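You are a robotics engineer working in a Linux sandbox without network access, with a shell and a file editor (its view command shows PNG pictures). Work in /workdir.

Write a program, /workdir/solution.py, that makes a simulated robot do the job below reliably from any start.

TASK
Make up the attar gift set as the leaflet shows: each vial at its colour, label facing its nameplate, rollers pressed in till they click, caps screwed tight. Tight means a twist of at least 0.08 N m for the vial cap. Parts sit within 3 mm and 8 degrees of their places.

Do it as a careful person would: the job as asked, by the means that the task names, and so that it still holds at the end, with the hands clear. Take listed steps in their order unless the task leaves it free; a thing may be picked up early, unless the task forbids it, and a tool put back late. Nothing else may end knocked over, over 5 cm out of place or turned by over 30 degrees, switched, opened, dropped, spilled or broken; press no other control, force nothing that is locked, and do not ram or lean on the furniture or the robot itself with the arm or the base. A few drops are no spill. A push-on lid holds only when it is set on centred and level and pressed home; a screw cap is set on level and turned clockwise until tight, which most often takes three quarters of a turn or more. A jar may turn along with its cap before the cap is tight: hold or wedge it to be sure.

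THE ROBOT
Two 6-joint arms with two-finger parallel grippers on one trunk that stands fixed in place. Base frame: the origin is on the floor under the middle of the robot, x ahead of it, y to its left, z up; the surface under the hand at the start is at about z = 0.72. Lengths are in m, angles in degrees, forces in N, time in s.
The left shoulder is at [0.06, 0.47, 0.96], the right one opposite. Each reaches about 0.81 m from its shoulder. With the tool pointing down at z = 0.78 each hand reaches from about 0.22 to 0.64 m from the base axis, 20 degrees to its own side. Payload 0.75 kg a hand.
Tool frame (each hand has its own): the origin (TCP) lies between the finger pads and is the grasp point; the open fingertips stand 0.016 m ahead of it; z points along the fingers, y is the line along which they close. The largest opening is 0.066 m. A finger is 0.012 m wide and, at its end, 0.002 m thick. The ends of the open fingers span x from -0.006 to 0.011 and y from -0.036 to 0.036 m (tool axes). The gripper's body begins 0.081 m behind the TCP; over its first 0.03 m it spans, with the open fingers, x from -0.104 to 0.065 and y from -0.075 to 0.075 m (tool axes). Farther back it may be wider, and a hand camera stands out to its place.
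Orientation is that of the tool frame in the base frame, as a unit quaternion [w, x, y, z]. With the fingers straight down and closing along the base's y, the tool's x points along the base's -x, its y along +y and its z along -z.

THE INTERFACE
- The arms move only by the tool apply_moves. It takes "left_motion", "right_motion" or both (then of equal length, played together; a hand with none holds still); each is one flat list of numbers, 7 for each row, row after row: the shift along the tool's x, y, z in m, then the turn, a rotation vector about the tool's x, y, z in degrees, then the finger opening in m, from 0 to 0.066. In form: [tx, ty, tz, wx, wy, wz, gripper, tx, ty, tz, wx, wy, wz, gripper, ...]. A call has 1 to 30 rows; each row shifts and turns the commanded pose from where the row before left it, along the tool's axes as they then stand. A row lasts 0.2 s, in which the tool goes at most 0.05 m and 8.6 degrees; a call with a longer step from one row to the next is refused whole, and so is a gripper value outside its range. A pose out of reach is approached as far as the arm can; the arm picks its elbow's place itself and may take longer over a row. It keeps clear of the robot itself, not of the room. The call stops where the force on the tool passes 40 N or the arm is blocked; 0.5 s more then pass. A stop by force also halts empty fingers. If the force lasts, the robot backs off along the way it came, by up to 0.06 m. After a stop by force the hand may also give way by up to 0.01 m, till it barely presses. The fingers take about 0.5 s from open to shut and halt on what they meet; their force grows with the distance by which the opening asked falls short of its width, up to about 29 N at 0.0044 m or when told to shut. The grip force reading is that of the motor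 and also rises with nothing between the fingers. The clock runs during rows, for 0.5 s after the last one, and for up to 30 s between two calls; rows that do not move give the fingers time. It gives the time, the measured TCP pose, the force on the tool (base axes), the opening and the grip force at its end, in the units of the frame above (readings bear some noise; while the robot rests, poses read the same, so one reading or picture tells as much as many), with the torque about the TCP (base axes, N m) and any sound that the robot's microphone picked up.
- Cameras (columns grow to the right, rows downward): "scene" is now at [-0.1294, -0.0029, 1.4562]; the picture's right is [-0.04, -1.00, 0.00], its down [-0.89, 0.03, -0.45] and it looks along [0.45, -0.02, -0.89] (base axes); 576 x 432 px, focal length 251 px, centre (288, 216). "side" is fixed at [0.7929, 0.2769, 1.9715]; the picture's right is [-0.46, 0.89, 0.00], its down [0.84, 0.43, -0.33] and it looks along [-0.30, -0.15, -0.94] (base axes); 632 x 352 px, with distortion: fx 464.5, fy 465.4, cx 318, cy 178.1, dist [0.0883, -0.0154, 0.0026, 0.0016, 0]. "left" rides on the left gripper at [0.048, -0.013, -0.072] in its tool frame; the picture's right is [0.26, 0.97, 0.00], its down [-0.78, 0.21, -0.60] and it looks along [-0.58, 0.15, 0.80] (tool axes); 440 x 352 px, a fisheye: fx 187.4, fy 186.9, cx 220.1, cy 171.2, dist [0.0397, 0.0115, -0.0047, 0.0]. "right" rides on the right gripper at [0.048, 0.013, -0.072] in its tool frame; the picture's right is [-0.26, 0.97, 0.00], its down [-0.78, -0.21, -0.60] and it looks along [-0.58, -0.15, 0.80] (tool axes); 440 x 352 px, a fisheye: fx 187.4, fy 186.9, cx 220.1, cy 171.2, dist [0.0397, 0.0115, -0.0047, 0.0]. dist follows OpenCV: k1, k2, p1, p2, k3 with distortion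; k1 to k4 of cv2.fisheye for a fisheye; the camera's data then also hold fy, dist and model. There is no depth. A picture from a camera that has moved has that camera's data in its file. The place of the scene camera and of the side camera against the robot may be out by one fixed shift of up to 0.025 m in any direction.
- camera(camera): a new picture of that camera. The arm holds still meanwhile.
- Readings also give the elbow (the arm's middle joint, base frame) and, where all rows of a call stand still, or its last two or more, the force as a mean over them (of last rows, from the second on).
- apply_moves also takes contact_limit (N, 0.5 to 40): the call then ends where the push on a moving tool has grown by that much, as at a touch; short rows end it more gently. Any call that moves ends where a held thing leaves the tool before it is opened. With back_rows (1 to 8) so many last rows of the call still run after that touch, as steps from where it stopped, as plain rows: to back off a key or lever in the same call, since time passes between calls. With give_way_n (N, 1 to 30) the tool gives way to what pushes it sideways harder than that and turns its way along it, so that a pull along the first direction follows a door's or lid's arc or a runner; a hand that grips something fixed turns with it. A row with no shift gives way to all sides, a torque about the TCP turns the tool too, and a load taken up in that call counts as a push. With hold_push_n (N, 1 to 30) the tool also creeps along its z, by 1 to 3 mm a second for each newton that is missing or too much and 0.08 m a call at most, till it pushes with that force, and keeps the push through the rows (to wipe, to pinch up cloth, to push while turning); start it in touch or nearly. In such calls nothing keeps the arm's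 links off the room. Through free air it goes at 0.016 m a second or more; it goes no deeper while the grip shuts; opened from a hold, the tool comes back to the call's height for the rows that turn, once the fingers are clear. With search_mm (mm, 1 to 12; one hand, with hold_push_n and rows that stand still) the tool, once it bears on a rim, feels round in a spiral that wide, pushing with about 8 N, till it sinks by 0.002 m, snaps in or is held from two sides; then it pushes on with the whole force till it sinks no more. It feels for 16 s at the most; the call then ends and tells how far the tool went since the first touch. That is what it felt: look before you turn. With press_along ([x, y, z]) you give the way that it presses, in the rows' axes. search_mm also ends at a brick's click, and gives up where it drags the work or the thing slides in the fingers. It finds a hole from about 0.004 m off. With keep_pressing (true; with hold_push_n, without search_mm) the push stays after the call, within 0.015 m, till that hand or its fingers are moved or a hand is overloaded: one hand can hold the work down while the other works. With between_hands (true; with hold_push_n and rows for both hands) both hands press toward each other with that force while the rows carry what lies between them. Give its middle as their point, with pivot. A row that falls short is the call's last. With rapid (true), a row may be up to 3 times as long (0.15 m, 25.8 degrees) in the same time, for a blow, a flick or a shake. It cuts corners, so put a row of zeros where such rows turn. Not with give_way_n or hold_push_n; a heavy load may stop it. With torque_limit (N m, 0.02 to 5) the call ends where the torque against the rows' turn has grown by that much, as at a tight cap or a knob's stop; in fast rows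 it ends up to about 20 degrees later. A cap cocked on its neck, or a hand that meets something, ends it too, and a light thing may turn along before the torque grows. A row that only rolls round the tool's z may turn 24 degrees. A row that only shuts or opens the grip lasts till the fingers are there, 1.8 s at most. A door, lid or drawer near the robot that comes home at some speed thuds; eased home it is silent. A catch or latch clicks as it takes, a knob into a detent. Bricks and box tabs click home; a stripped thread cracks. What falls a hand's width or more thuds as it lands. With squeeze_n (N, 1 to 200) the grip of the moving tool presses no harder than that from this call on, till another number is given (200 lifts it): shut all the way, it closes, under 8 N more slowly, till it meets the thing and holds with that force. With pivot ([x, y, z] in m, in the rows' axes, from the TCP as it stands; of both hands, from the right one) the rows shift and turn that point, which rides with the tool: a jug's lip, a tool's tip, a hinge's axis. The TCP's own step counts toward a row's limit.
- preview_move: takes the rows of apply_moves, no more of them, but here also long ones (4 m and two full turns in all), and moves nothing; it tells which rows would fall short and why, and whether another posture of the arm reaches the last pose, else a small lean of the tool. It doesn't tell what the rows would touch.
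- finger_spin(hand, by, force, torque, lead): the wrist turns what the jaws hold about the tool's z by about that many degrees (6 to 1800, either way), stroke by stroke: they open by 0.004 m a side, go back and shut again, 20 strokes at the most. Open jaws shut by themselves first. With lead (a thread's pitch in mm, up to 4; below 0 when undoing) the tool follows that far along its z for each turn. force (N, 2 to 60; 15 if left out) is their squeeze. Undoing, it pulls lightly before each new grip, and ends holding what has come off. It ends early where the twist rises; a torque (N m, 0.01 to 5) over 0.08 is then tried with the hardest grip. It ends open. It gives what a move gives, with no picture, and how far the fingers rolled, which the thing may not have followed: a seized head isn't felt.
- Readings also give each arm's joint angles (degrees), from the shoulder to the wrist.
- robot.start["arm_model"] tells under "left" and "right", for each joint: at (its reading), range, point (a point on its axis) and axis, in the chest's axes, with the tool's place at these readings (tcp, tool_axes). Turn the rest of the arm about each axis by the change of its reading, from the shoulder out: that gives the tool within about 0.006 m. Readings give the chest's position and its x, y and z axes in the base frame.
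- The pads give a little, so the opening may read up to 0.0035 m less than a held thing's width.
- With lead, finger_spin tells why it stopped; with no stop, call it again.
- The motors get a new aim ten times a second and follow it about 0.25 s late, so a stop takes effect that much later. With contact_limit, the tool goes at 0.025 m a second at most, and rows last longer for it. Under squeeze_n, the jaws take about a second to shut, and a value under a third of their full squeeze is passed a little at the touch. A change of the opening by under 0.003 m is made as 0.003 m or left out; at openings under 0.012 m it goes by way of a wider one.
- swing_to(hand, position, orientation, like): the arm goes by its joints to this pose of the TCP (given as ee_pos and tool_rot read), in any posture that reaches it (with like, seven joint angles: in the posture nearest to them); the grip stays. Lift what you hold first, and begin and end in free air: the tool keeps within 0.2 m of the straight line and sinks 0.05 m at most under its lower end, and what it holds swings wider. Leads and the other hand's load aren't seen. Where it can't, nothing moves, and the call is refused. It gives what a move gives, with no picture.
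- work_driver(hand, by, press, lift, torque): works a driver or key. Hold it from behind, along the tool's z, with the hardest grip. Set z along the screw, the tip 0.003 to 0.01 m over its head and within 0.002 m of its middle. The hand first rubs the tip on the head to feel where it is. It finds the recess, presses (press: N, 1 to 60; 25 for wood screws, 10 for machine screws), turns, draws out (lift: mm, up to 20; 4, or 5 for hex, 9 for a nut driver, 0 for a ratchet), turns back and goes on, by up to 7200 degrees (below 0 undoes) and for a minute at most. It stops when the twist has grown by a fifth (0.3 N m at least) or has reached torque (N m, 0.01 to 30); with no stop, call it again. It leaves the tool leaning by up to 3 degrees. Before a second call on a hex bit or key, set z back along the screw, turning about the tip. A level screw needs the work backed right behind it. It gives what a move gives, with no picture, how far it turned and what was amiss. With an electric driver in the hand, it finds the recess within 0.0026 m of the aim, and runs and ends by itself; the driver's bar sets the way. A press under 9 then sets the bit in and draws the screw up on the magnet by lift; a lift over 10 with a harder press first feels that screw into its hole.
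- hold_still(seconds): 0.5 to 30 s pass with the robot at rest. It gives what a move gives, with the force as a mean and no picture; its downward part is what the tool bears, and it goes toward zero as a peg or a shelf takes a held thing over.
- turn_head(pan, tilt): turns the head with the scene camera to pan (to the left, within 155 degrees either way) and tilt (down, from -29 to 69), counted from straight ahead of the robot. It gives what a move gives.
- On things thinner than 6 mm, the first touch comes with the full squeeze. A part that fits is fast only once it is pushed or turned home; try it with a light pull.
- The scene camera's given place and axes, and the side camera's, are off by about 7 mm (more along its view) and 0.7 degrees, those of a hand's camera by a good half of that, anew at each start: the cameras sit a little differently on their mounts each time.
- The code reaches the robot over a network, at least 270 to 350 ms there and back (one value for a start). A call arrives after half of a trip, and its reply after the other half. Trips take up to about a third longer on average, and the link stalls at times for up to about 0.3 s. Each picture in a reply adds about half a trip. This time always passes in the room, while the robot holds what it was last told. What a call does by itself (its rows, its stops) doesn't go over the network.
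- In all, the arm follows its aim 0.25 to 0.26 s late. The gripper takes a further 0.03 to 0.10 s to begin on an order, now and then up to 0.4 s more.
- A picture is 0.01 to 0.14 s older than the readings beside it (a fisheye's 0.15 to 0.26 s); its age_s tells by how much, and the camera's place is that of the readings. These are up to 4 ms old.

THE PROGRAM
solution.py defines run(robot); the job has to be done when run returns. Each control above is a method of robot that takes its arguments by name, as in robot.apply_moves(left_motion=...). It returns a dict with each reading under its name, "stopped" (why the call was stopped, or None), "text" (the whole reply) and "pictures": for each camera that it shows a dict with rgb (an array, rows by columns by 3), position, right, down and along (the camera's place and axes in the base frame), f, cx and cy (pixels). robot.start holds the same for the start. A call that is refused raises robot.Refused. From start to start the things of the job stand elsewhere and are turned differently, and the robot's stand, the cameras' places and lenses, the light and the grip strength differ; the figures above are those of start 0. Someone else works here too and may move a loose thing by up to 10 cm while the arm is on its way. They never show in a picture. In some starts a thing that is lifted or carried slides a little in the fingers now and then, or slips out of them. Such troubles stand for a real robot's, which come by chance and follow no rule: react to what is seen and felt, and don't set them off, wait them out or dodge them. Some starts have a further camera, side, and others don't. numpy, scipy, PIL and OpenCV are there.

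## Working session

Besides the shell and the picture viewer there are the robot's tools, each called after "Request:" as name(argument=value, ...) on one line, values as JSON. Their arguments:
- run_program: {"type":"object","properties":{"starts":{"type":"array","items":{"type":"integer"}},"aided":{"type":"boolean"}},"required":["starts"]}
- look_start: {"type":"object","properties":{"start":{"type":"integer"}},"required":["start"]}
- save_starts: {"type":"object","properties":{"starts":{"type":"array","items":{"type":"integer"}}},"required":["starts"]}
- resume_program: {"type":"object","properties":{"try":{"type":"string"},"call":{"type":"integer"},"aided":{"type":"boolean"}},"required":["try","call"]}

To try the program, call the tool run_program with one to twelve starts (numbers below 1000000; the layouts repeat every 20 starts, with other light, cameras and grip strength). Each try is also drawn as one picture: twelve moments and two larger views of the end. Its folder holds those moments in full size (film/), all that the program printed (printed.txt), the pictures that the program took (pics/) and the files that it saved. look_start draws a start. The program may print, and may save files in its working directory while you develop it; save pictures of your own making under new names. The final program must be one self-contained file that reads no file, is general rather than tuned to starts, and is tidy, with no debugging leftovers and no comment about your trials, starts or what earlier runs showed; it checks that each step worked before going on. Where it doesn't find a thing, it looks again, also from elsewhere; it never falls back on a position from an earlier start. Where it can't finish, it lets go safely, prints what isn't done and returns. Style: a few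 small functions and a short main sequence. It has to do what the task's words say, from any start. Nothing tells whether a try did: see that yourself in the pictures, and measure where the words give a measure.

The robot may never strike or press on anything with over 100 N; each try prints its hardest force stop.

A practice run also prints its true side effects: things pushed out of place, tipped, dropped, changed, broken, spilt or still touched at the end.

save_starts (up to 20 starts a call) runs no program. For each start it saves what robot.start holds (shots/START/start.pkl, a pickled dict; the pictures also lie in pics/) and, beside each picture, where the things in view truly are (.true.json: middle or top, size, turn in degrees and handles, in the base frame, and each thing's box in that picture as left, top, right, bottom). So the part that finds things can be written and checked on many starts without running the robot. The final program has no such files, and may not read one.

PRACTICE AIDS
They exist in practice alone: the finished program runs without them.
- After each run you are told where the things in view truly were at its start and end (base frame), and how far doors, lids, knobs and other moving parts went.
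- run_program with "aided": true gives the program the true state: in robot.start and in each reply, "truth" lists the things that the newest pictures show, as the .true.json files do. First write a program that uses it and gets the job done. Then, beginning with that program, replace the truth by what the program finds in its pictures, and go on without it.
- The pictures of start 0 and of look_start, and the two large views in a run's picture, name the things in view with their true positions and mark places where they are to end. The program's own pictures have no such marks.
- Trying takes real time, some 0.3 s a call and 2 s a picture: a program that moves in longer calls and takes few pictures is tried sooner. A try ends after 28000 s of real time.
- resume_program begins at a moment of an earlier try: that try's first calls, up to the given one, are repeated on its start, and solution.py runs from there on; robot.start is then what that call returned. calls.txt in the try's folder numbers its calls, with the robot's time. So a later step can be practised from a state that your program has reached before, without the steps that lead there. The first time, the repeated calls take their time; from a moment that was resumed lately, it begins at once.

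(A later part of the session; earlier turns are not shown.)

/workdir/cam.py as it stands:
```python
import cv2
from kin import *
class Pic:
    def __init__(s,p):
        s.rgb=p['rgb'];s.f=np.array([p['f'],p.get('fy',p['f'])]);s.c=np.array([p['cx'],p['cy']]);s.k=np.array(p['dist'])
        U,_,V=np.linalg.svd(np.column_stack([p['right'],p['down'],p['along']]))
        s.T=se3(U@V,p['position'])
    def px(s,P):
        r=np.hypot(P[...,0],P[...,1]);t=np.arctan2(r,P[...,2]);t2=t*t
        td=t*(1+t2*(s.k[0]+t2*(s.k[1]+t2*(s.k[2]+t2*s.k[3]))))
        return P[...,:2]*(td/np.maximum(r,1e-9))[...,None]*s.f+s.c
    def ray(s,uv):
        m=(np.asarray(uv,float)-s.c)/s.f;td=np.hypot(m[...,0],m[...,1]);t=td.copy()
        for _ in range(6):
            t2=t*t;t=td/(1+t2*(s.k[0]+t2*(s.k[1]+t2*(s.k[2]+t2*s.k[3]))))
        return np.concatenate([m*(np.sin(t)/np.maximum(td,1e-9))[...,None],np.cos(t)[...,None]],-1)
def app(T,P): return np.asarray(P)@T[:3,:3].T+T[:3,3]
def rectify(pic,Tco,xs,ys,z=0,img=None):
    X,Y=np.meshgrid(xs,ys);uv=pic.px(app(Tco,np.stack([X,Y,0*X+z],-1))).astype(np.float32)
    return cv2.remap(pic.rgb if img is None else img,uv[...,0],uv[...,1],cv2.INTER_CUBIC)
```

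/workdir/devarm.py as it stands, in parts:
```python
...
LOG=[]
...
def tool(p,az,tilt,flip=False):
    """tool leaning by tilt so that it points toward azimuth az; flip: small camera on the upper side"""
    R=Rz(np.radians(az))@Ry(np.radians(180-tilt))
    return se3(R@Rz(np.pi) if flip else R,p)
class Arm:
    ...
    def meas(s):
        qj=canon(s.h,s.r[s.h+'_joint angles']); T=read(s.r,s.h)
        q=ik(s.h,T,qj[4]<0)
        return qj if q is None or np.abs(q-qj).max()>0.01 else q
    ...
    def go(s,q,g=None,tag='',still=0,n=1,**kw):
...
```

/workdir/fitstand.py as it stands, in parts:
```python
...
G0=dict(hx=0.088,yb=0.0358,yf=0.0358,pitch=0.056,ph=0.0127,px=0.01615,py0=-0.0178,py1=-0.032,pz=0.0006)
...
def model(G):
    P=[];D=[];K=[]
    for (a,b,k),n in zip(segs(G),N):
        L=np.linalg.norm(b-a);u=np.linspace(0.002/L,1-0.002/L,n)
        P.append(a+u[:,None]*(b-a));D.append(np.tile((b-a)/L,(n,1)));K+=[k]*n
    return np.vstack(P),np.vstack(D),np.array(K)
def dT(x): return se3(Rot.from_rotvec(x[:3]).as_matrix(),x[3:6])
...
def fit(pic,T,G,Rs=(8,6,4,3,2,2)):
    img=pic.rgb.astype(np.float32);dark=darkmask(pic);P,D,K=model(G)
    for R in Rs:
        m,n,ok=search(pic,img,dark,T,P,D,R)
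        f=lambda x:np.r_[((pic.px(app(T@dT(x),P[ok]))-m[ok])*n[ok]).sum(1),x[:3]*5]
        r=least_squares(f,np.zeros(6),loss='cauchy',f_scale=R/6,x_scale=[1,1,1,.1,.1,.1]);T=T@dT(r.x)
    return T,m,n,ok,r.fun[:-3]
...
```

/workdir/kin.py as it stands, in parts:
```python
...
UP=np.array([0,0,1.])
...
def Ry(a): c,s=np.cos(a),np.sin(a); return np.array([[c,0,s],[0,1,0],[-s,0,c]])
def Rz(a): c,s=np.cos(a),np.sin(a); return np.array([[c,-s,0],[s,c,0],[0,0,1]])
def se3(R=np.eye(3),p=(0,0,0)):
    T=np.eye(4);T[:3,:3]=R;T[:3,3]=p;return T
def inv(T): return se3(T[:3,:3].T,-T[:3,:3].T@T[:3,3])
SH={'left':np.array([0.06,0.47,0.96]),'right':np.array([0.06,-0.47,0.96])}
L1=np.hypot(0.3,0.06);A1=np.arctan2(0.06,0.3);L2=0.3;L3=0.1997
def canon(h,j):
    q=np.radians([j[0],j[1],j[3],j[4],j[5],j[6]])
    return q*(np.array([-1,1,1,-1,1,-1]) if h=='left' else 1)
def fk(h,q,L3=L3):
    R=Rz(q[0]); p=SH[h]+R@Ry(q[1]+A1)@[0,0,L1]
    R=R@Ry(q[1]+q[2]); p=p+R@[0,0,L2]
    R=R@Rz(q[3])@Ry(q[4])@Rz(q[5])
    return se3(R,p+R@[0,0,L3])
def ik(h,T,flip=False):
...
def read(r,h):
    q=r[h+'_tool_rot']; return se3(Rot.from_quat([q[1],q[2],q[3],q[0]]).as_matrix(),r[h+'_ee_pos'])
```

```bash
cd /workdir; cat > ba.py <<'E'
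from fitstand import *
np.set_printoptions(precision=2,suppress=True,linewidth=220)
out=pickle.load(open('fits.pkl','rb'))
def qmeas(r,h):
    qj=canon(h,r[h+'_joint angles']);q=ik(h,read(r,h),qj[4]<0)
    return qj if q is None or np.abs(q-qj).max()>0.004 else q
def chain(h,q):
    """joint origins and axes"""
    R=Rz(q[0]);O=[SH[h],SH[h]];A=[UP,R[:,1]]
    p=SH[h]+R@Ry(q[1]+A1)@[0,0,L1];O.append(p);A.append(R[:,1])
    R=R@Ry(q[1]+q[2]);w=p+R@[0,0,L2];O+=[w,w,w];A.append(R[:,2]);R=R@Rz(q[3]);A.append(R[:,1]);R=R@Ry(q[4]);A.append(R[:,2])
    return np.array(O),np.array(A),R@Rz(q[5])
def grav(h,q):
    O,A,R=chain(h,q)
    C=[(1,0.8,(O[1]+O[2])/2+(O[2]-O[1])*0.2),(2,0.32,O[2]+(O[3]-O[2])*0.35),(3,0.41,O[2]+(O[3]-O[2])*0.85),(4,0.115,O[3]+R[:,2]*0.047),(5,0.6,O[3]+R@[-0.012,0,0.105])]
    return np.array([sum(A[j]@np.cross(c-O[j],[0,0,-9.81*m]) for k,m,c in C if k>=j) for j in range(6)])
P,D,K=model(G0)
import sys
mode=sys.argv[1]
def pred(o,x):
    q=o['q']+np.radians(x[:6])
    if 'g' in mode: q=q+np.radians(x[12:18])*o['tau']
    if 'b' in mode: q=q+np.radians(x[18:24])*np.tanh(o['tau']/0.03)
    return inv(fk(o['h'],q)@o['X']@dT(np.r_[np.radians(x[6:9]),x[9:12]*1e-3]))@o['S']@dT(np.r_[0,0,np.radians(x[24]),x[25:27]*1e-3,0])
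def proj(o,x,Pp):
    p=o['pic'];uv=p.px(app(pred(o,x),Pp))
    if 'i' in mode: uv=(uv-p.c)*(1+x[27]*1e-2)+p.c+x[28:30]
    return uv
sig=np.r_[[2]*6,[.5]*3,[4]*3,[1]*6,[1]*6,0.3,0.3,0.3,2,3,3]
for s in (0,7,9):
  for h in ('left','right'):
    O=[o for o in out if o['s']==s and o['h']==h and o['tag']=='']
    X=[inv(read(o['r'],h))@o['pic'].T for o in O];Xm=se3(Rot.from_matrix([x[:3,:3] for x in X]).mean().as_matrix(),np.mean([x[:3,3] for x in X],0))
    for o in O: o['q']=qmeas(o['r'],h);o['X']=Xm;o['tau']=grav(h,o['q'])
    def f0(x):
        rs=[]
        for o in O:
            E=inv(o['T'])@pred(o,x);rs+=[np.degrees(Rot.from_matrix(E[:3,:3]).as_rotvec())/0.5,E[:3,3]*1e3/1.5]
        return np.concatenate(rs+[x/sig])
    x=least_squares(f0,np.zeros(30),loss='cauchy').x
    for o in O: o['T'],o['m'],o['n'],o['ok'],o['res']=fit(o['pic'],pred(o,x),G0,(4,3,2,2))
    def f(x): return np.concatenate([((proj(o,x,P[o['ok']])-o['m'][o['ok']])*o['n'][o['ok']]).sum(1) for o in O]+[x/sig*0.5])
    r=least_squares(f,x,loss='soft_l1',f_scale=0.3,max_nfev=30);x=r.x
    print(s,h,'off',x[:6],'cam',x[6:12],'g',x[12:18],'b',x[18:24],'i',x[27:],'med',np.median(abs(r.fun)).round(3), np.round(np.mean([np.median(abs(o['res'])) for o in O]),3))
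    E=[inv(o['T'])@pred(o,x) for o in O]
    print('    resid mm',np.array([np.linalg.norm(e[:3,3]) for e in E])*1e3)
E
for m in x g gb gi; do echo == $m; python3 ba.py $m; done
```

```text
== x
0 left off [ 0.74 -0.17 -0.01 -1.66  0.87 -0.17] cam [ 0.45 -0.08 -0.05 -1.99  3.48 -1.7 ] g [-0. -0. -0.  0. -0.  0.] b [ 0. -0.  0.  0.  0. -0.] i [0. 0. 0.] med 0.164 0.103
    resid mm [0.23 0.32 0.75 2.14 1.08 0.18 0.29 0.58 0.15 0.77 0.36 0.23 0.59 0.22]
0 right off [-0.59 -0.32  0.42  1.49 -0.24 -2.47] cam [ 0.07  0.26  0.05  0.79  2.39 -0.26] g [-0. -0.  0. -0. -0. -0.] b [0. 0. 0. 0. 0. 0.] i [0. 0. 0.] med 0.187 0.125
    resid mm [1.33 0.23 0.36 0.61 0.18 0.71 0.19 0.34 0.78 0.34 0.5  0.09 0.43 0.21]
7 left off [ 1.11  0.11 -0.2   0.18  3.13  0.57] cam [-0.    0.09  0.09  1.15  4.23  1.01] g [ 0.  0.  0. -0. -0.  0.] b [-0. -0. -0.  0. -0.  0.] i [0. 0. 0.] med 0.201 0.12
    resid mm [0.56 0.48 0.38 0.24 0.47 0.2  1.   0.27 0.42 0.47 0.9  0.2  0.51 0.12]
7 right off [ 0.85 -0.11  0.15 -1.32 -1.32  1.76] cam [-0.36 -0.09  0.03 -0.89  1.38 -3.37] g [ 0.  0.  0.  0. -0. -0.] b [ 0.  0. -0.  0.  0.  0.] i [0. 0. 0.] med 0.174 0.135
    resid mm [0.32 0.16 0.48 0.26 0.24 0.23 1.32 0.28 0.39 1.06 0.24 0.45 0.45 0.5 ]
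9 left off [-0.43  0.48 -0.91  0.57  0.72 -1.3 ] cam [ 0.07  0.05  0.   -4.61 -1.6  -6.03] g [ 0.  0. -0. -0. -0. -0.] b [-0. -0. -0.  0.  0.  0.] i [0. 0. 0.] med 0.194 0.156
    resid mm [0.82 0.56 0.57 1.   0.72 0.27 0.47 0.5  0.51 0.56 0.14 0.37 0.19 1.08]
9 right off [ 0.38  0.16 -0.18 -1.29  1.1  -1.04] cam [-0.49  0.28  0.1  -0.2  -2.97 -0.1 ] g [ 0.  0.  0. -0.  0.  0.] b [ 0. -0.  0.  0.  0.  0.] i [0. 0. 0.] med 0.233 0.139
    resid mm [0.5  0.43 0.75 0.79 0.21 0.34 1.09 0.92 0.74 0.82 0.53 0.45 0.3  0.69]
== g
0 left off [ 0.74 -0.4   0.13 -1.66  0.84 -0.14] cam [ 0.46 -0.07 -0.04 -2.02  3.41 -1.53] g [-0.    0.02 -0.02  0.06  0.06  0.05] b [0. 0. 0. 0. 0. 0.] i [0. 0. 0.] med 0.164 0.105
    resid mm [0.18 0.14 0.68 1.56 1.   0.22 0.27 0.6  0.17 0.82 0.25 0.23 0.52 0.12]
0 right off [-0.62 -0.2  -0.1   1.52 -0.16 -2.56] cam [ 0.07  0.19  0.02  0.93  3.37 -1.97] g [-0.    0.01  0.14 -0.43 -0.47 -0.03] b [ 0. -0.  0. -0. -0. -0.] i [0. 0. 0.] med 0.165 0.122
    resid mm [1.26 0.37 0.29 0.3  0.19 0.56 0.27 0.3  0.6  0.15 0.32 0.24 0.39 0.2 ]
7 left off [1.04 0.3  0.31 0.19 3.28 0.58] cam [0.03 0.05 0.06 1.22 4.46 0.87] g [-0.    0.   -0.26 -0.12  0.06  0.03] b [-0. -0.  0.  0.  0.  0.] i [0. 0. 0.] med 0.165 0.121
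    resid mm [0.3  0.81 0.31 0.24 0.45 0.06 0.99 0.46 0.29 0.49 0.83 0.06 0.76 0.16]
7 right off [ 0.8  -0.34  0.22 -1.32 -1.36  1.74] cam [-0.29 -0.12  0.01 -0.84  1.61 -3.38] g [-0.    0.02  0.03  0.12 -0.01  0.08] b [ 0.  0. -0.  0. -0. -0.] i [0. 0. 0.] med 0.174 0.14
    resid mm [0.23 0.16 0.42 0.48 0.18 0.25 1.4  0.4  0.31 1.2  0.34 0.43 0.38 0.48]
9 left off [-0.44 -0.08 -0.77  0.6   0.58 -1.23] cam [ 0.08  0.09  0.03 -4.74 -2.26 -4.99] g [-0.    0.03  0.05  0.36  0.22 -0.06] b [-0.  0. -0. -0. -0. -0.] i [0. 0. 0.] med 0.189 0.155
    resid mm [0.74 0.15 0.33 1.05 0.64 0.3  0.18 0.41 0.51 0.52 0.17 0.29 0.3  1.11]
9 right off [ 0.35 -0.28  0.55 -1.28  1.14 -1.12] cam [-0.6   0.29  0.1  -0.29 -3.06 -0.63] g [ 0.    0.07 -0.26 -0.18  0.09 -0.07] b [ 0.  0.  0. -0.  0.  0.] i [0. 0. 0.] med 0.226 0.137
    resid mm [0.36 0.42 0.51 0.77 0.18 0.28 0.87 0.73 1.19 1.21 0.6  0.47 0.52 0.57]
== gb
0 left off [ 0.74 -0.53  0.45 -1.68  0.84 -0.29] cam [ 0.47 -0.09 -0.06 -2.08  3.22 -1.19] g [-0.    0.04 -0.12  0.1   0.15  0.01] b [-0.   -0.12  0.11  0.02  0.02  0.87] i [0. 0. 0.] med 0.159 0.11
    resid mm [0.12 0.09 0.56 1.91 0.95 0.19 0.26 0.59 3.72 0.82 0.11 0.24 0.48 0.08]
0 right off [-0.64 -0.1  -0.15  1.53 -0.14 -2.48] cam [ 0.07  0.29  0.07  0.52  3.66 -2.51] g [-0.    0.01  0.16 -0.18 -0.61 -0.01] b [-0.   -0.03 -0.04 -0.08  0.04 -0.3 ] i [0. 0. 0.] med 0.162 0.123
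    resid mm [1.29 0.35 0.18 0.4  0.18 0.62 0.25 0.35 0.6  0.13 0.34 0.27 0.43 0.2 ]
7 left off [1.05 0.09 0.52 0.21 3.33 0.54] cam [0.05 0.01 0.03 1.32 4.57 0.75] g [-0.    0.03 -0.38 -0.34  0.09  0.01] b [-0.    0.02  0.12  0.06  0.02  0.82] i [0. 0. 0.] med 0.163 0.121
    resid mm [0.22 0.68 0.48 0.36 0.45 0.09 0.99 0.44 0.27 0.36 1.02 0.1  0.83 0.1 ]
7 right off [ 0.79 -0.38  0.33 -1.34 -1.36  1.67] cam [-0.29 -0.13  0.   -0.83  1.5  -3.21] g [-0.    0.03 -0.01  0.29 -0.27  0.01] b [-0.   -0.09  0.08 -0.01  0.05  0.72] i [0. 0. 0.] med 0.167 0.134
    resid mm [0.16 0.19 0.34 0.51 0.21 0.23 1.35 0.34 0.28 1.16 0.35 0.47 0.41 0.35]
9 left off [-0.44 -0.08 -0.52  0.6   0.64 -1.36] cam [ 0.11  0.07  0.02 -4.81 -1.8  -5.56] g [-0.    0.05 -0.03 -0.04  0.29 -0.02] b [-0.   -0.02 -0.12  0.05 -0.   -2.02] i [0. 0. 0.] med 0.183 0.153
    resid mm [0.72 0.09 0.21 0.96 0.65 0.21 0.24 0.45 0.49 0.51 0.14 0.31 0.35 1.36]
9 right off [ 0.29 -0.32  0.54 -1.23  1.18 -1.16] cam [-0.74  0.09 -0.01  0.46 -3.12 -1.55] g [-0.    0.1  -0.32 -1.15 -0.19 -0.02] b [-0.   -0.08  0.12  0.2   0.05 -3.13] i [0. 0. 0.] med 0.215 0.135
    resid mm [0.26 0.41 0.22 0.44 0.21 0.35 0.69 0.75 1.6  1.47 0.6  0.5  0.46 0.4 ]
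== gi
0 left off [ 0.73 -0.35  0.09 -1.66  0.85 -0.14] cam [ 0.58  0.02  0.03 -1.94  3.09 -0.07] g [ 0.    0.02 -0.01  0.    0.02  0.02] b [ 0.  0. -0.  0. -0.  0.] i [-0.82  0.42 -0.8 ] med 0.166 0.105
    resid mm [2.07 2.13 2.66 0.75 1.12 2.16 2.16 2.18 1.9  1.18 1.71 2.07 2.16 2.03]
0 right off [-0.62 -0.19 -0.11  1.52 -0.18 -2.58] cam [0.54 0.24 0.04 0.96 2.72 0.33] g [-0.    0.01  0.15 -0.37 -0.43 -0.03] b [ 0.  0.  0. -0.  0.  0.] i [-1.02  0.21 -1.99] med 0.161 0.122
    resid mm [2.18 2.82 2.72 3.03 2.82 2.4  2.78 3.26 3.45 3.01 3.13 3.04 2.34 2.49]
7 left off [1.05 0.3  0.29 0.19 3.29 0.78] cam [ 0.39 -0.51 -0.18  0.69  4.08  2.13] g [ 0.    0.   -0.25 -0.12  0.02  0.05] b [ 0. -0. -0.  0. -0.  0.] i [-0.65 -2.59 -1.53] med 0.161 0.121
    resid mm [3.81 3.42 3.47 2.99 2.77 3.21 2.99 3.24 3.86 3.65 2.91 3.59 3.24 3.04]
7 right off [ 0.81 -0.34  0.24 -1.32 -1.36  1.78] cam [ 0.3  -0.41 -0.09 -0.95  1.31 -2.75] g [0.   0.02 0.02 0.12 0.01 0.06] b [-0. -0.  0. -0.  0.  0.] i [-0.25 -1.09 -2.17] med 0.17 0.14
    resid mm [2.45 2.66 3.03 2.93 2.49 2.36 2.85 2.53 2.58 3.15 2.43 2.73 3.04 2.94]
9 left off [-0.43 -0.06 -0.8   0.6   0.58 -0.87] cam [ 0.34 -0.53 -0.3  -5.35 -2.32 -5.15] g [ 0.    0.03  0.06  0.37  0.23 -0.07] b [ 0.  0. -0.  0.  0. -0.] i [ 0.12 -2.95 -0.93] med 0.187 0.155
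    resid mm [3.8  3.36 4.04 3.37 3.39 3.51 3.33 3.5  3.38 3.59 3.46 3.3  2.97 3.71]
9 right off [ 0.35 -0.22  0.51 -1.29  1.16 -0.9 ] cam [ 0.06 -0.07 -0.1  -0.65 -3.21 -0.08] g [-0.    0.07 -0.27 -0.24  0.09 -0.07] b [ 0.  0. -0. -0.  0. -0.] i [-0.31 -1.75 -2.38] med 0.223 0.137
    resid mm [3.57 3.65 2.34 2.57 3.17 2.7  3.14 2.82 3.64 4.28 3.83 3.17 3.02 3.14]
```

```bash
cd /workdir; cat >> kin.py <<'E'
def jac(h,q):
    R=Rz(q[0]);O=[SH[h],SH[h]];A=[UP,R[:,1]]
    p=SH[h]+R@Ry(q[1]+A1)@[0,0,L1];O.append(p);A.append(R[:,1])
    R=R@Ry(q[1]+q[2]);w=p+R@[0,0,L2];O+=[w,w,w];A.append(R[:,2]);R=R@Rz(q[3]);A.append(R[:,1]);R=R@Ry(q[4]);A.append(R[:,2])
    O,A=np.array(O),np.array(A)
    return np.hstack([np.cross(A,w+L3*R[:,2]-O),A]).T
E
python3 - <<'E'
import pickle,numpy as np
from kin import *
np.set_printoptions(precision=2,suppress=True,linewidth=220)
def qmeas(r,h):
    qj=canon(h,r[h+'_joint angles']);q=ik(h,read(r,h),qj[4]<0)
    return qj if q is None or np.abs(q-qj).max()>0.004 else q
for s in (0,7,9):
    L=pickle.load(open(f'runs/004_start{s}/log.pkl','rb'))
    for h in('left','right'):
        A=[];B=[];grp=[];g=0
        for l in L:
            if l[0]=='move' and l[1]==h:
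                if l[2][0]!='j': g+=1;continue
                q=qmeas(l[4],h);A.append(l[3]-q);B.append(jac(h,q).T@np.r_[l[4][h+'_contact_force'],l[4][h+'_wrist_torque']]);grp.append(g)
        A=np.array(A);B=np.array(B);grp=np.array(grp)
        for g in set(grp): A[grp==g]-=A[grp==g].mean(0);B[grp==g]-=B[grp==g].mean(0)
        k=(A*B).sum(0)/(A*A).sum(0)
        print(s,h,'kp',k,'res',(B-k*A).std(0),'range deg',np.degrees(np.ptp(A,axis=0)))
E
cat > exp.py <<'E'
import io,contextlib
def quat(T):
    q=Rot.from_matrix(T[:3,:3]).as_quat();return [float(q[3]),float(q[0]),float(q[1]),float(q[2])]
def run(robot):
    with open('out.txt','w') as f, contextlib.redirect_stdout(f): main(robot)
def main(robot):
    arms={h:Arm(robot,h) for h in('left','right')}
    LOG.append(('start',robot.start))
    for h,T in (('right',tool([0.38,-0.47,1.0],0,0)),('left',tool([0.45,0.05,0.83],-60,40,True))):
        a=arms[h];q=ik(h,T)
        a.r=robot.swing_to(hand=h,position=[float(x) for x in T[:3,3]],orientation=quat(T));a.qc=q
        print(a.r['text']);print(np.degrees(q),np.degrees(q-a.meas()))
    for i in range(3):
        a.r=robot.hold_still(seconds=3);print('hold',np.degrees(q-a.meas()))
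    for j in range(6):
        for d in [0.3]*6+[-0.3]*10+[0.3]*4:
            e=np.zeros(6);e[j]=np.radians(d)*(1 if j==1 else 0.6); a.go(a.qc+e,tag=f'j{j}')
    for k in range(3):
        a.go(a.qc+np.radians([0,2,0,0,0,0])*(-1)**k,tag='big')
        for i in range(3): a.go(a.qc,tag='still')
    pickle.dump(LOG,open('log.pkl','wb'))
E
cat kin.py devarm.py exp.py > solution.py
```

```text
0 left kp [ -44.78  -32.72   31.68  -11.82 -131.05   -1.88] res [0.45 1.09 1.64 0.13 1.12 0.02] range deg [0.21 2.42 1.5  0.65 1.38 0.81]
0 right kp [ 126.11  -81.93 -128.48   -3.6   -24.16   -3.52] res [0.43 0.66 0.87 0.12 0.7  0.03] range deg [0.28 2.43 1.09 1.42 0.91 1.21]
7 left kp [ -21.27  -48.06 -170.69    3.94  -28.24   -1.7 ] res [0.34 0.5  0.76 0.14 0.7  0.03] range deg [0.26 2.16 1.3  0.64 0.94 0.96]
7 right kp [ -56.39  -32.85 -213.43   -2.19  -66.33   -2.76] res [0.3  0.73 1.09 0.09 0.96 0.04] range deg [0.28 1.94 1.29 1.3  1.24 1.6 ]
9 left kp [ 122.95  -42.28   31.5   -41.6  -156.36   -0.32] res [0.42 0.94 1.64 0.12 1.05 0.02] range deg [0.11 2.63 1.59 0.63 1.34 0.94]
9 right kp [  -3.61  -40.5    17.88    0.26 -130.86   -2.42] res [0.37 0.66 1.22 0.07 0.78 0.04] range deg [0.41 2.29 1.09 1.57 1.3  2.32]
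```

Request:
run_program(starts=[7])

```text
start 7: the program ran to its end; ended at 157 s after 137 calls; force stops 0; side effects: none; picture: runs/005_start7/film.png
truly, at the start (base frame, m): attar gift stand middle [0.403, -0.008, 0.732], turned -180.0 degrees; rose attar vial middle [0.477, -0.293, 0.75], turned 173.0 degrees; jasmine attar vial middle [0.384, -0.173, 0.75], turned -121.0 degrees; khus attar vial middle [0.26, -0.127, 0.75], turned -56.0 degrees; roller plug middle [0.517, 0.098, 0.727], turned 145.0 degrees; vial cap middle [0.321, 0.139, 0.731], turned 136.0 degrees; roller plug middle [0.602, 0.213, 0.727], turned -107.0 degrees; vial cap middle [0.357, 0.078, 0.731], turned -29.0 degrees; roller plug middle [0.282, -0.001, 0.727], turned -122.0 degrees; vial cap middle [0.342, 0.284, 0.731], turned -42.0 degrees
truly, at the end (base frame, m): attar gift stand middle [0.403, -0.008, 0.732], turned -180.0 degrees; rose attar vial middle [0.477, -0.293, 0.75], turned 173.0 degrees; jasmine attar vial middle [0.384, -0.173, 0.75], turned -121.0 degrees; khus attar vial middle [0.26, -0.127, 0.75], turned -56.0 degrees; roller plug middle [0.517, 0.098, 0.727], turned 145.0 degrees; vial cap middle [0.321, 0.139, 0.731], turned 136.0 degrees; roller plug middle [0.602, 0.213, 0.727], turned -107.0 degrees; vial cap middle [0.357, 0.078, 0.731], turned -29.0 degrees; roller plug middle [0.282, -0.001, 0.727], turned -122.0 degrees; vial cap middle [0.342, 0.284, 0.731], turned -42.0 degrees; new dial middle [0.49, -0.49, 0.727], turned -90.0 degrees; leaflet middle [0.75, 0.073, 0.853], turned -96.0 degrees; knurled dome nut middle [0.42, -0.74, 0.784], turned -90.0 degrees; minute hand middle [0.439, -0.74, 0.774], turned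 -90.0 degrees; hour hand middle [0.432, -0.74, 0.765], turned -90.0 degrees; knurled ring nut middle [0.42, -0.74, 0.757], turned -90.0 degrees
```

```bash
cd /workdir; sed -n '23,200p' runs/005_start7/out.txt | grep -v "^right_\|^chest\|^head" | sed 's/left //; s/dq.*lag/lag/; s/t [0-9.]* //; s/ 0.06[0-9]* $//' | awk 'NR<60 || NR%2==0 || NR>135' | cut -c1-120
```

```text
left_ee_pos: [0.448, 0.0497, 0.8266]
left_tool_rot: [0.17, 0.814, -0.473, 0.292]
left_contact_force: [1.1, -0.7, 1.9]
left_wrist_torque: [0.08, 0.1, -0.13]
left_opening: 0.066
left_finger_force: 0.1
left_joint angles: [43.6, 34.6, 0.0, 95.4, 42.9, 15.8, 125.1]
left_elbow: [0.2191, 0.319, 1.1731]
[ -43.47   34.15   95.54  -43.03   15.55 -125.22] [ 0.15 -0.32  0.06 -0.63 -0.22  0.44]
hold [ 0.06 -0.34 -0.21  0.58 -0.17 -0.51]
hold [ 0.06 -0.34 -0.21  0.58 -0.17 -0.51]
hold [ 0.06 -0.35 -0.21  0.61 -0.16 -0.55]
j0 lag [ 0.15 -0.32 -0.21  0.15 -0.11  0.03] [-1.3, 0.6, 2.9]
j0 lag [ 0.09 -0.34 -0.27  0.78  0.02 -0.99] [-0.1, -1.5, 2.7]
j0 lag [ 0.13 -0.37 -0.3   0.97  0.03 -1.15] [1.2, -1.4, 1.4]
j0 lag [ 0.14 -0.37 -0.34  1.44  0.1  -1.66] [0.8, -0.3, 2.0]
j0 lag [ 0.15 -0.4  -0.32 -0.82 -0.39  0.65] [-4.0, 3.1, 1.5]
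j0 lag [ 0.23 -0.46 -0.25  0.58  0.07 -0.7 ] [0.3, -0.1, 2.0]
j0 lag [-0.05 -0.44 -0.24  0.64 -0.01 -0.84] [1.5, -1.1, 0.6]
j0 lag [-0.19 -0.42 -0.31  0.37  0.23 -0.46] [1.2, -0.9, 1.7]
j0 lag [-0.09 -0.4  -0.35  0.41  0.22 -0.37] [0.5, -0.1, 1.0]
j0 lag [-0.26 -0.42 -0.3   0.15  0.03 -0.28] [-2.2, 1.9, 1.9]
j0 lag [-0.14 -0.43 -0.32  0.04  0.06  0.1 ] [-1.3, 2.2, 2.6]
j0 lag [-0.28 -0.45 -0.28 -0.27  0.04  0.17] [-1.8, 1.4, 0.8]
j0 lag [-0.22 -0.45 -0.31  0.01  0.11 -0.04] [-1.4, 1.7, 2.1]
j0 lag [-0.1  -0.52 -0.21 -0.28 -0.08  0.31] [-0.9, 1.8, 2.2]
j0 lag [-0.2  -0.47 -0.28 -0.85  0.02  0.94] [-2.2, 1.2, 0.3]
j0 lag [-0.11 -0.48 -0.25 -0.74 -0.11  0.71] [-0.6, 1.2, 0.6]
j0 lag [ 0.05 -0.5  -0.19 -0.98 -0.25  0.95] [-1.8, 0.3, 2.1]
j0 lag [ 0.23 -0.45 -0.29 -1.04 -0.1   0.85] [-2.9, 2.6, 2.5]
j0 lag [ 0.16 -0.46 -0.24  0.41 -0.23 -0.47] [-0.3, 0.3, 2.4]
j0 lag [ 0.1  -0.48 -0.22  0.56 -0.27 -0.55] [-1.1, 2.0, 1.9]
j1 lag [ 0.12 -0.24 -0.31  1.08 -0.06 -1.09] [0.0, -0.5, 2.1]
j1 lag [ 0.11 -0.35 -0.25 -0.3   0.11  0.3 ] [-1.3, 1.1, 2.3]
j1 lag [ 0.02 -0.32 -0.33  1.25  0.09 -1.34] [-1.8, 1.0, 3.5]
j1 lag [ 0.03 -0.32 -0.29  0.17 -0.14 -0.35] [-2.1, 2.1, 2.3]
j1 lag [-0.01 -0.4  -0.35  1.32 -0.13 -1.59] [-1.1, 1.0, 2.6]
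j1 lag [-0.05 -0.34 -0.34 -0.28 -0.17  0.21] [-1.6, 3.1, 3.2]
j1 lag [ 0.01 -0.61 -0.41 -0.11  0.03  0.16] [-2.7, 2.0, 1.5]
j1 lag [ 0.01 -0.93 -0.25 -0.74 -0.31  0.74] [0.8, -0.3, 0.3]
j1 lag [ 0.04 -1.21 -0.32 -1.7  -0.27  1.69] [-2.8, 1.9, -1.1]
j1 lag [ 0.06 -1.5  -0.36 -1.48 -0.14  1.46] [0.9, -0.2, -2.2]
j1 lag [ 0.01 -1.81 -0.27 -0.07 -0.33 -0.14] [1.4, -1.3, -2.4]
j1 lag [ 0.03 -2.06 -0.33 -0.09 -0.31 -0.1 ] [4.1, -2.7, -4.7]
j1 lag [ 0.   -2.01 -0.27 -1.41 -0.3   1.21] [1.3, -2.0, -4.4]
j1 lag [ 0.06 -1.99 -0.31  0.02 -0.07 -0.09] [3.0, -3.2, -4.8]
j1 lag [ 0.   -2.2  -0.34 -0.56 -0.24  0.34] [1.1, -2.0, -4.2]
j1 lag [ 0.03 -2.17 -0.2   0.28 -0.31 -0.46] [4.7, -4.4, -3.4]
j1 lag [ 0.02 -1.87 -0.25 -0.41 -0.26  0.48] [2.6, -2.2, -3.6]
j1 lag [-0.   -1.58 -0.23  0.04 -0.26 -0.29] [2.2, -3.2, -2.4]
j1 lag [ 0.04 -1.23 -0.27 -0.68  0.05  0.93] [1.4, -0.2, -2.0]
j1 lag [ 0.07 -0.95 -0.27 -0.35  0.14  0.46] [1.5, -2.4, 0.1]
j2 lag [ 0.05 -0.94 -0.14 -0.62  0.25  0.76] [0.1, -0.7, -1.0]
j2 lag [ 0.03 -0.96  0.01 -0.8  -0.01  0.76] [1.4, -0.6, 0.5]
j2 lag [ 0.03 -1.05  0.08 -0.03  0.05 -0.02] [3.5, -2.4, 0.6]
j2 lag [ 0.07 -0.95  0.03 -0.86  0.1   0.85] [1.8, -1.3, -1.1]
j2 lag [ 0.02 -0.99  0.08 -0.33 -0.07  0.24] [2.7, -3.0, -0.5]
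j2 lag [ 0.02 -0.99 -0.04  0.91  0.07 -1.13] [2.4, -1.9, 1.8]
j2 lag [ 0.05 -0.97 -0.34  0.3   0.13 -0.34] [0.7, 0.5, -0.6]
j2 lag [ 0.01 -0.96 -0.52 -0.08  0.06 -0.07] [-2.1, 2.1, -0.1]
j2 lag [ 0.01 -0.96 -0.77  0.07 -0.21 -0.06] [-3.3, 3.1, 0.7]
j2 lag [-0.01 -0.97 -0.69  0.16 -0.22 -0.5 ] [-3.4, 2.7, 1.0]
j2 lag [-0.01 -0.96 -0.58 -0.3  -0.38  0.11] [-3.1, 3.4, 0.0]
j2 lag [ 0.04 -0.96 -0.64 -0.84 -0.02  0.9 ] [0.1, 1.2, -0.2]
j2 lag [ 0.05 -0.94 -0.37 -0.35  0.28  0.48] [0.1, 0.5, -0.5]
j2 lag [ 0.03 -1.05  0.04 -0.03  0.25 -0.02] [2.4, -0.9, -1.0]
j3 lag [ 0.05 -0.97 -0.02 -0.51 -0.38  0.55] [0.2, -0.1, -1.1]
j3 lag [ 0.04 -0.95 -0.05  0.72 -0.39 -0.59] [2.0, -2.0, -0.2]
j3 lag [ 0.02 -0.98 -0.04  0.24 -0.36 -0.23] [-0.4, 1.3, 0.0]
j3 lag [ 0.02 -0.98 -0.04 -0.12 -0.36 -0.23] [-0.7, 0.7, 0.9]
j3 lag [ 0.04 -0.98 -0.03 -1.04 -0.36  0.74] [0.9, 0.7, -0.1]
j3 lag [ 0.   -0.96 -0.01  0.71 -0.42 -0.71] [2.6, -1.7, -0.1]
j3 lag [ 0.01 -0.95 -0.04  0.37 -0.37 -0.63] [3.3, -2.6, 0.5]
j3 lag [ 0.03 -1.05  0.04  0.35 -0.35 -0.92] [0.7, -0.8, 0.4]
j3 lag [ 0.03 -1.05  0.04  0.71 -0.35 -0.92] [-0.5, -0.2, 1.2]
j3 lag [-0.01 -0.94 -0.15 -0.01 -0.18  0.18] [1.9, -1.5, 0.3]
j4 lag [ 0.01 -0.94 -0.32  0.36  0.35 -0.1 ] [0.4, -0.2, -0.4]
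j4 lag [-0.02 -0.93 -0.34 -0.19  0.03 -0.02] [-0.4, 0.9, 1.3]
j4 lag [-0.02 -0.93 -0.31  0.27  0.22 -0.28] [1.3, -1.3, -0.2]
j4 lag [-0.   -0.97 -0.19  0.39 -0.29 -0.43] [2.1, -0.6, 0.2]
j4 lag [ 0.04 -0.94 -0.26  0.26 -0.4  -0.24] [0.3, -0.8, -0.3]
j4 lag [ 0.03 -0.95 -0.24 -0.33 -0.35  0.17] [0.9, -0.1, 0.6]
j4 lag [ 0.06 -0.92 -0.33 -0.41 -0.5   0.21] [-0.3, 1.7, -0.1]
j4 lag [ 0.02 -0.94 -0.3  -1.18 -0.4   1.  ] [0.3, -0.1, 0.3]
j4 lag [ 0.01 -0.96 -0.2  -1.35 -0.1   1.18] [2.5, -1.8, 0.2]
j4 lag [ 0.01 -0.96 -0.28 -1.    0.21  0.97] [1.2, -0.8, 0.5]
j5 lag [ 0.03 -0.96 -0.27 -0.52  0.21  0.48] [1.6, -1.8, 0.5]
j5 lag [ 0.01 -0.96 -0.26  0.13  0.15 -0.36] [0.8, -1.0, -0.6]
j5 lag [ 0.04 -0.96 -0.25 -0.09  0.19  0.39] [1.2, -0.6, -0.3]
j5 lag [ 0.01 -1.01 -0.18  0.4   0.07 -0.58] [-0.4, -0.6, 1.1]
j5 lag [ 0.05 -0.98 -0.25  0.14  0.24 -0.28] [0.8, -0.6, 0.1]
j5 lag [ 0.05 -0.99 -0.23  0.    0.24  0.03] [1.1, -0.5, -0.6]
j5 lag [ 0.03 -1.01 -0.14  0.05  0.04 -0.33] [0.8, -0.8, -1.1]
j5 lag [ 0.05 -1.02 -0.13 -0.27  0.03  0.23] [2.0, -1.9, -0.1]
j5 lag [ 0.04 -0.99 -0.25  0.29  0.2  -0.05] [0.8, 0.2, 0.0]
j5 lag [ 0.02 -0.94 -0.34  1.61  0.18 -1.62] [0.2, -1.2, 0.5]
still lag [ 0.03 -0.39 -0.24 -0.21 -0.   -0.  ] [-1.6, 2.2, 1.5]
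still lag [ 0.03 -0.39 -0.24 -0.21 -0.   -0.  ] [-1.7, 1.5, 1.8]
big lag [ 0.   -2.21 -0.17 -0.59 -0.39  0.35] [2.7, -3.0, -4.8]
still lag [-0.03 -2.2  -0.2  -0.14 -0.43 -0.09] [2.0, -2.6, -3.5]
still lag [-0.03 -2.2  -0.2  -0.14 -0.43 -0.09] [2.4, -3.0, -4.5]
still lag [-0.03 -2.2  -0.2  -0.14 -0.43 -0.09] [2.2, -3.2, -5.4]
big lag [ 0.   -0.26 -0.24  0.06 -0.14  0.04] [-0.2, -0.3, 1.8]
still lag [ 0.   -0.27 -0.24  0.1  -0.13  0.01] [1.2, 0.2, 2.4]
still lag [ 0.   -0.27 -0.24  0.1  -0.13  0.01] [-0.3, 1.7, 2.5]
still lag [ 0.   -0.27 -0.24  0.1  -0.13  0.01] [-0.1, 0.5, 2.7]
```

```bash
cd /workdir; mkdir -p src; cat > src/a_geometry.py <<'E'
"""Makes up the attar gift set: vials into the stand, rollers into the vials, caps screwed on."""
from dataclasses import dataclass

import cv2
import numpy as np
from scipy.optimize import least_squares
from scipy.spatial.transform import Rotation

# ---------------------------------------------------------------- geometry and kinematics
MM, DEG = 0.001, np.pi / 180
UP = np.array([0.0, 0.0, 1.0])
TABLE = 0.72
SHOULDER = {"left": np.array([0.06, 0.47, 0.96]), "right": np.array([0.06, -0.47, 0.96])}
UPPER_ARM, ARM_BEND, FOREARM, HAND = np.hypot(0.3, 0.06), np.arctan2(0.06, 0.3), 0.3, 0.1997
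JOINT_MIN = np.array([-120, -95, 30, -165, 13, -169]) * DEG
JOINT_MAX = np.array([120, 65, 170, 165, 120, 169]) * DEG


def rot_y(a):
    return np.array([[np.cos(a), 0, np.sin(a)], [0, 1, 0], [-np.sin(a), 0, np.cos(a)]])


def rot_z(a):
    return np.array([[np.cos(a), -np.sin(a), 0], [np.sin(a), np.cos(a), 0], [0, 0, 1]])


def pose(position=(0, 0, 0), rotation=np.eye(3)):
    result = np.eye(4)
    result[:3, :3], result[:3, 3] = rotation, position
    return result


def inverse(T):
    return pose(-T[:3, :3].T @ T[:3, 3], T[:3, :3].T)


def apply(T, points):
    return np.asarray(points) @ T[:3, :3].T + T[:3, 3]


def shifted(T, shift):
    return pose(T[:3, 3] + shift, T[:3, :3])


def from_vector(v):
    """Pose from a shift and a rotation vector."""
    return pose(v[:3], cv2.Rodrigues(np.array(v[3:6], float))[0])


def to_vector(T):
    return np.r_[T[:3, 3], Rotation.from_matrix(T[:3, :3]).as_rotvec()]


def unit(v):
    return v / np.maximum(np.linalg.norm(v, axis=-1, keepdims=True), 1e-12)


def wrap(angle, period=2 * np.pi):
    return (angle + period / 2) % period - period / 2


def heading(v):
    return np.arctan2(v[1], v[0])


def leaning(position, azimuth, lean, camera_above=False):
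    """Tool pose that points down, leaning toward an azimuth, with the fingers closing level."""
    return pose(position, rot_z(azimuth) @ rot_y(np.pi - lean) @ rot_z(np.pi * camera_above))


def chain(hand, q):
    """The elbow, the wrist, the joint axes and the tool pose at joint angles q."""
    turret = rot_z(q[0])
    elbow = SHOULDER[hand] + UPPER_ARM * (turret @ rot_y(q[1] + ARM_BEND))[:, 2]
    forearm = turret @ rot_y(q[1] + q[2]) @ rot_z(q[3])
    wrist = elbow + FOREARM * forearm[:, 2]
    tool = forearm @ rot_y(q[4]) @ rot_z(q[5])
    axes = np.array([UP, turret[:, 1], turret[:, 1], forearm[:, 2], forearm[:, 1], tool[:, 2]])
    return elbow, wrist, axes, pose(wrist + HAND * tool[:, 2], tool)


def forward(hand, q):
    return chain(hand, q)[3]


def jacobian(hand, q):
    elbow, wrist, axes, tool = chain(hand, q)
    origins = np.array([SHOULDER[hand], SHOULDER[hand], elbow, wrist, wrist, wrist])
    return np.hstack([np.cross(axes, tool[:3, 3] - origins), axes]).T


def solve_joints(hand, T):
    """Joint angles for a tool pose, or None where it is out of reach."""
    wrist = T[:3, 3] - HAND * T[:3, 2] - SHOULDER[hand]
    cosine = (wrist @ wrist - UPPER_ARM ** 2 - FOREARM ** 2) / (2 * UPPER_ARM * FOREARM)
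    if abs(cosine) > 1:
        return None
    bend = np.arccos(cosine)
    lift = (np.arctan2(np.hypot(wrist[0], wrist[1]), wrist[2])
            - np.arctan2(FOREARM * np.sin(bend), UPPER_ARM + FOREARM * cosine))
    W = (rot_z(heading(wrist)) @ rot_y(lift + bend)).T @ T[:3, :3]
    return np.array([heading(wrist), lift - ARM_BEND, bend + ARM_BEND, np.arctan2(W[1, 2], W[0, 2]),
                     np.arccos(np.clip(W[2, 2], -1, 1)), np.arctan2(W[2, 1], -W[2, 0])])


def read_pose(reply, hand):
    rotation = Rotation.from_quat(np.roll(reply[hand + "_tool_rot"], -1))
    return pose(reply[hand + "_ee_pos"], rotation.as_matrix())


def read_joints(reply, hand):
    """The joint readings, with their rounding made up from the finer reading of the tool's pose."""
    q = np.delete(reply[hand + "_joint angles"], 2) * DEG
    if hand == "left":
        q *= [-1, 1, 1, -1, 1, -1]
    read, model = read_pose(reply, hand), forward(hand, q)
    gap = np.r_[read[:3, 3] - model[:3, 3], to_vector(read @ inverse(model))[3:]]
    J, noise = jacobian(hand, q), np.diag(np.repeat([0.1 * MM, 0.1 * DEG], 3) ** 2)
    return q + J.T @ np.linalg.solve(J @ J.T + noise / (0.035 * DEG) ** 2, gap)

E
python3 - <<'E'
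import pickle,sys
exec(open('src/a_geometry.py').read())
np.set_printoptions(precision=2,suppress=True,linewidth=200)
L=pickle.load(open('runs/005_start7/log.pkl','rb'))
Q=np.array([read_joints(l[4],'left') for l in L if l[0]=='move'])/DEG
C=np.array([l[3] for l in L if l[0]=='move'])/DEG
step=360/4096
for j in range(6):
    ph=np.exp(2j*np.pi*Q[:,j]/step).mean(); print(j,abs(ph),np.angle(ph)/2/np.pi)
    print((C-Q)[20*j:20*j+20,j]); print(np.diff(Q[max(0,20*j-1):20*j+20,j])/step)
print(np.diff(Q[20:41],axis=0).T/step)
E
```

```text
0 0.4330707609870476 0.2537821678386471
[ 0.13  0.06  0.1   0.12  0.15  0.23 -0.   -0.2  -0.08 -0.24 -0.14 -0.29 -0.23 -0.06 -0.24 -0.1   0.07  0.18  0.15  0.12]
[ 2.85  1.65  1.82  1.71  1.09  0.65  0.12 -3.38 -0.17 -3.25 -0.3  -2.77 -3.94 -0.03 -3.6   0.02  0.8   2.5   2.3 ]
1 0.40987823192327755 -0.12760738161167623
[-0.27 -0.37 -0.33 -0.34 -0.44 -0.36 -0.66 -0.96 -1.23 -1.53 -1.81 -2.08 -2.02 -2.01 -2.22 -2.19 -1.88 -1.58 -1.26 -0.99]
[ 0.99  4.55  2.96  3.44  4.61  2.54 -0.03 -0.06 -0.29  0.01 -0.2  -0.33 -4.12 -3.52 -1.04 -3.71 -0.12 -0.02 -0.3   0.41]
2 0.18319973674892387 0.29234034252995866
[-0.12  0.04  0.03  0.08  0.03 -0.01 -0.31 -0.5  -0.58 -0.76 -0.75 -0.68 -0.56 -0.58 -0.46 -0.64 -0.45 -0.27 -0.1   0.01]
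[ 0.69  0.32  2.07  1.54  2.64  2.46  1.38  0.09 -1.1  -0.04 -2.18 -2.77 -3.4  -1.84 -3.44 -0.02 -0.1   0.    0.15  0.77]
3 0.17727149069850232 0.48197267585671294
[ 0.15 -0.08  0.1   0.99 -0.04  0.14 -0.04 -0.22 -0.7  -0.88 -1.06  0.87  0.79  0.6   0.52  0.34  0.52  0.7  -0.82 -0.34]
[  0.02   4.65   0.    -8.01  13.7    0.     0.     0.     3.42   0.     0.   -23.96  -1.13   0.02  -1.08   0.     0.     0.    19.34  -3.45]
4 0.051438529015004196 0.4201395230068026
[ 0.11  0.28 -0.16 -0.06  0.12  0.2   0.02 -0.16 -0.33 -0.5  -0.6  -0.29 -0.47 -0.64 -0.31 -0.49 -0.31 -0.03  0.03  0.22]
[-2.39  0.15  7.02  0.9  -0.03  1.23  0.   -0.   -0.12 -0.1  -0.91 -5.6   0.01 -0.14 -5.84  0.03  0.   -1.09  1.28 -0.03]
5 0.24221054992794844 -0.416883214413184
[ 1.36  0.45  0.63 -0.2  -0.1   0.08 -0.51 -0.69 -0.87 -0.35 -0.53 -0.11 -0.29 -0.58 -0.25 -0.34 -0.15  0.03 -1.68 -1.5 ]
[ 0.   12.5   0.   11.43  0.97  0.    4.66  0.    0.   -7.95  0.   -6.86  0.    1.28 -5.81 -1.11 -0.02  0.   21.51  0.  ]
[[ -0.06   0.68   0.04   0.23  -0.     0.05  -0.03  -0.4    0.05  -0.22   0.21   0.26  -0.42   0.24   0.19  -0.08  -0.04  -0.38   0.09   0.12]
 [  4.55   2.96   3.44   4.61   2.54  -0.03  -0.06  -0.29   0.01  -0.2   -0.33  -4.12  -3.52  -1.04  -3.71  -0.12  -0.02  -0.3    0.41  -0.18]
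 [  0.01   0.24   0.05  -0.03  -0.17   0.14  -0.12   0.39  -0.11   0.02  -0.22   0.07   0.24  -0.16  -0.85   0.42   0.05   0.21  -0.46   0.69]
 [ 13.64 -11.14   7.98  -9.13  22.7   -5.64  -0.05  13.66  -1.12 -14.87   0.13  12.55 -17.22  12.66 -18.29  11.26  -4.44   7.97  -5.68   3.35]
 [ -3.33   0.96   2.29   0.07  -0.04  -0.09   1.23   0.14  -0.13  -0.88   2.03  -1.17  -2.08   2.13   0.13  -0.26  -1.06  -3.22   0.14  -1.31]
 [-13.67  10.43  -6.84  10.22 -25.05   4.56   1.08 -13.64   1.16  17.02  -1.02 -12.52  16.93 -12.35  19.19 -13.7    6.94 -13.64   7.91  -3.45]]
```

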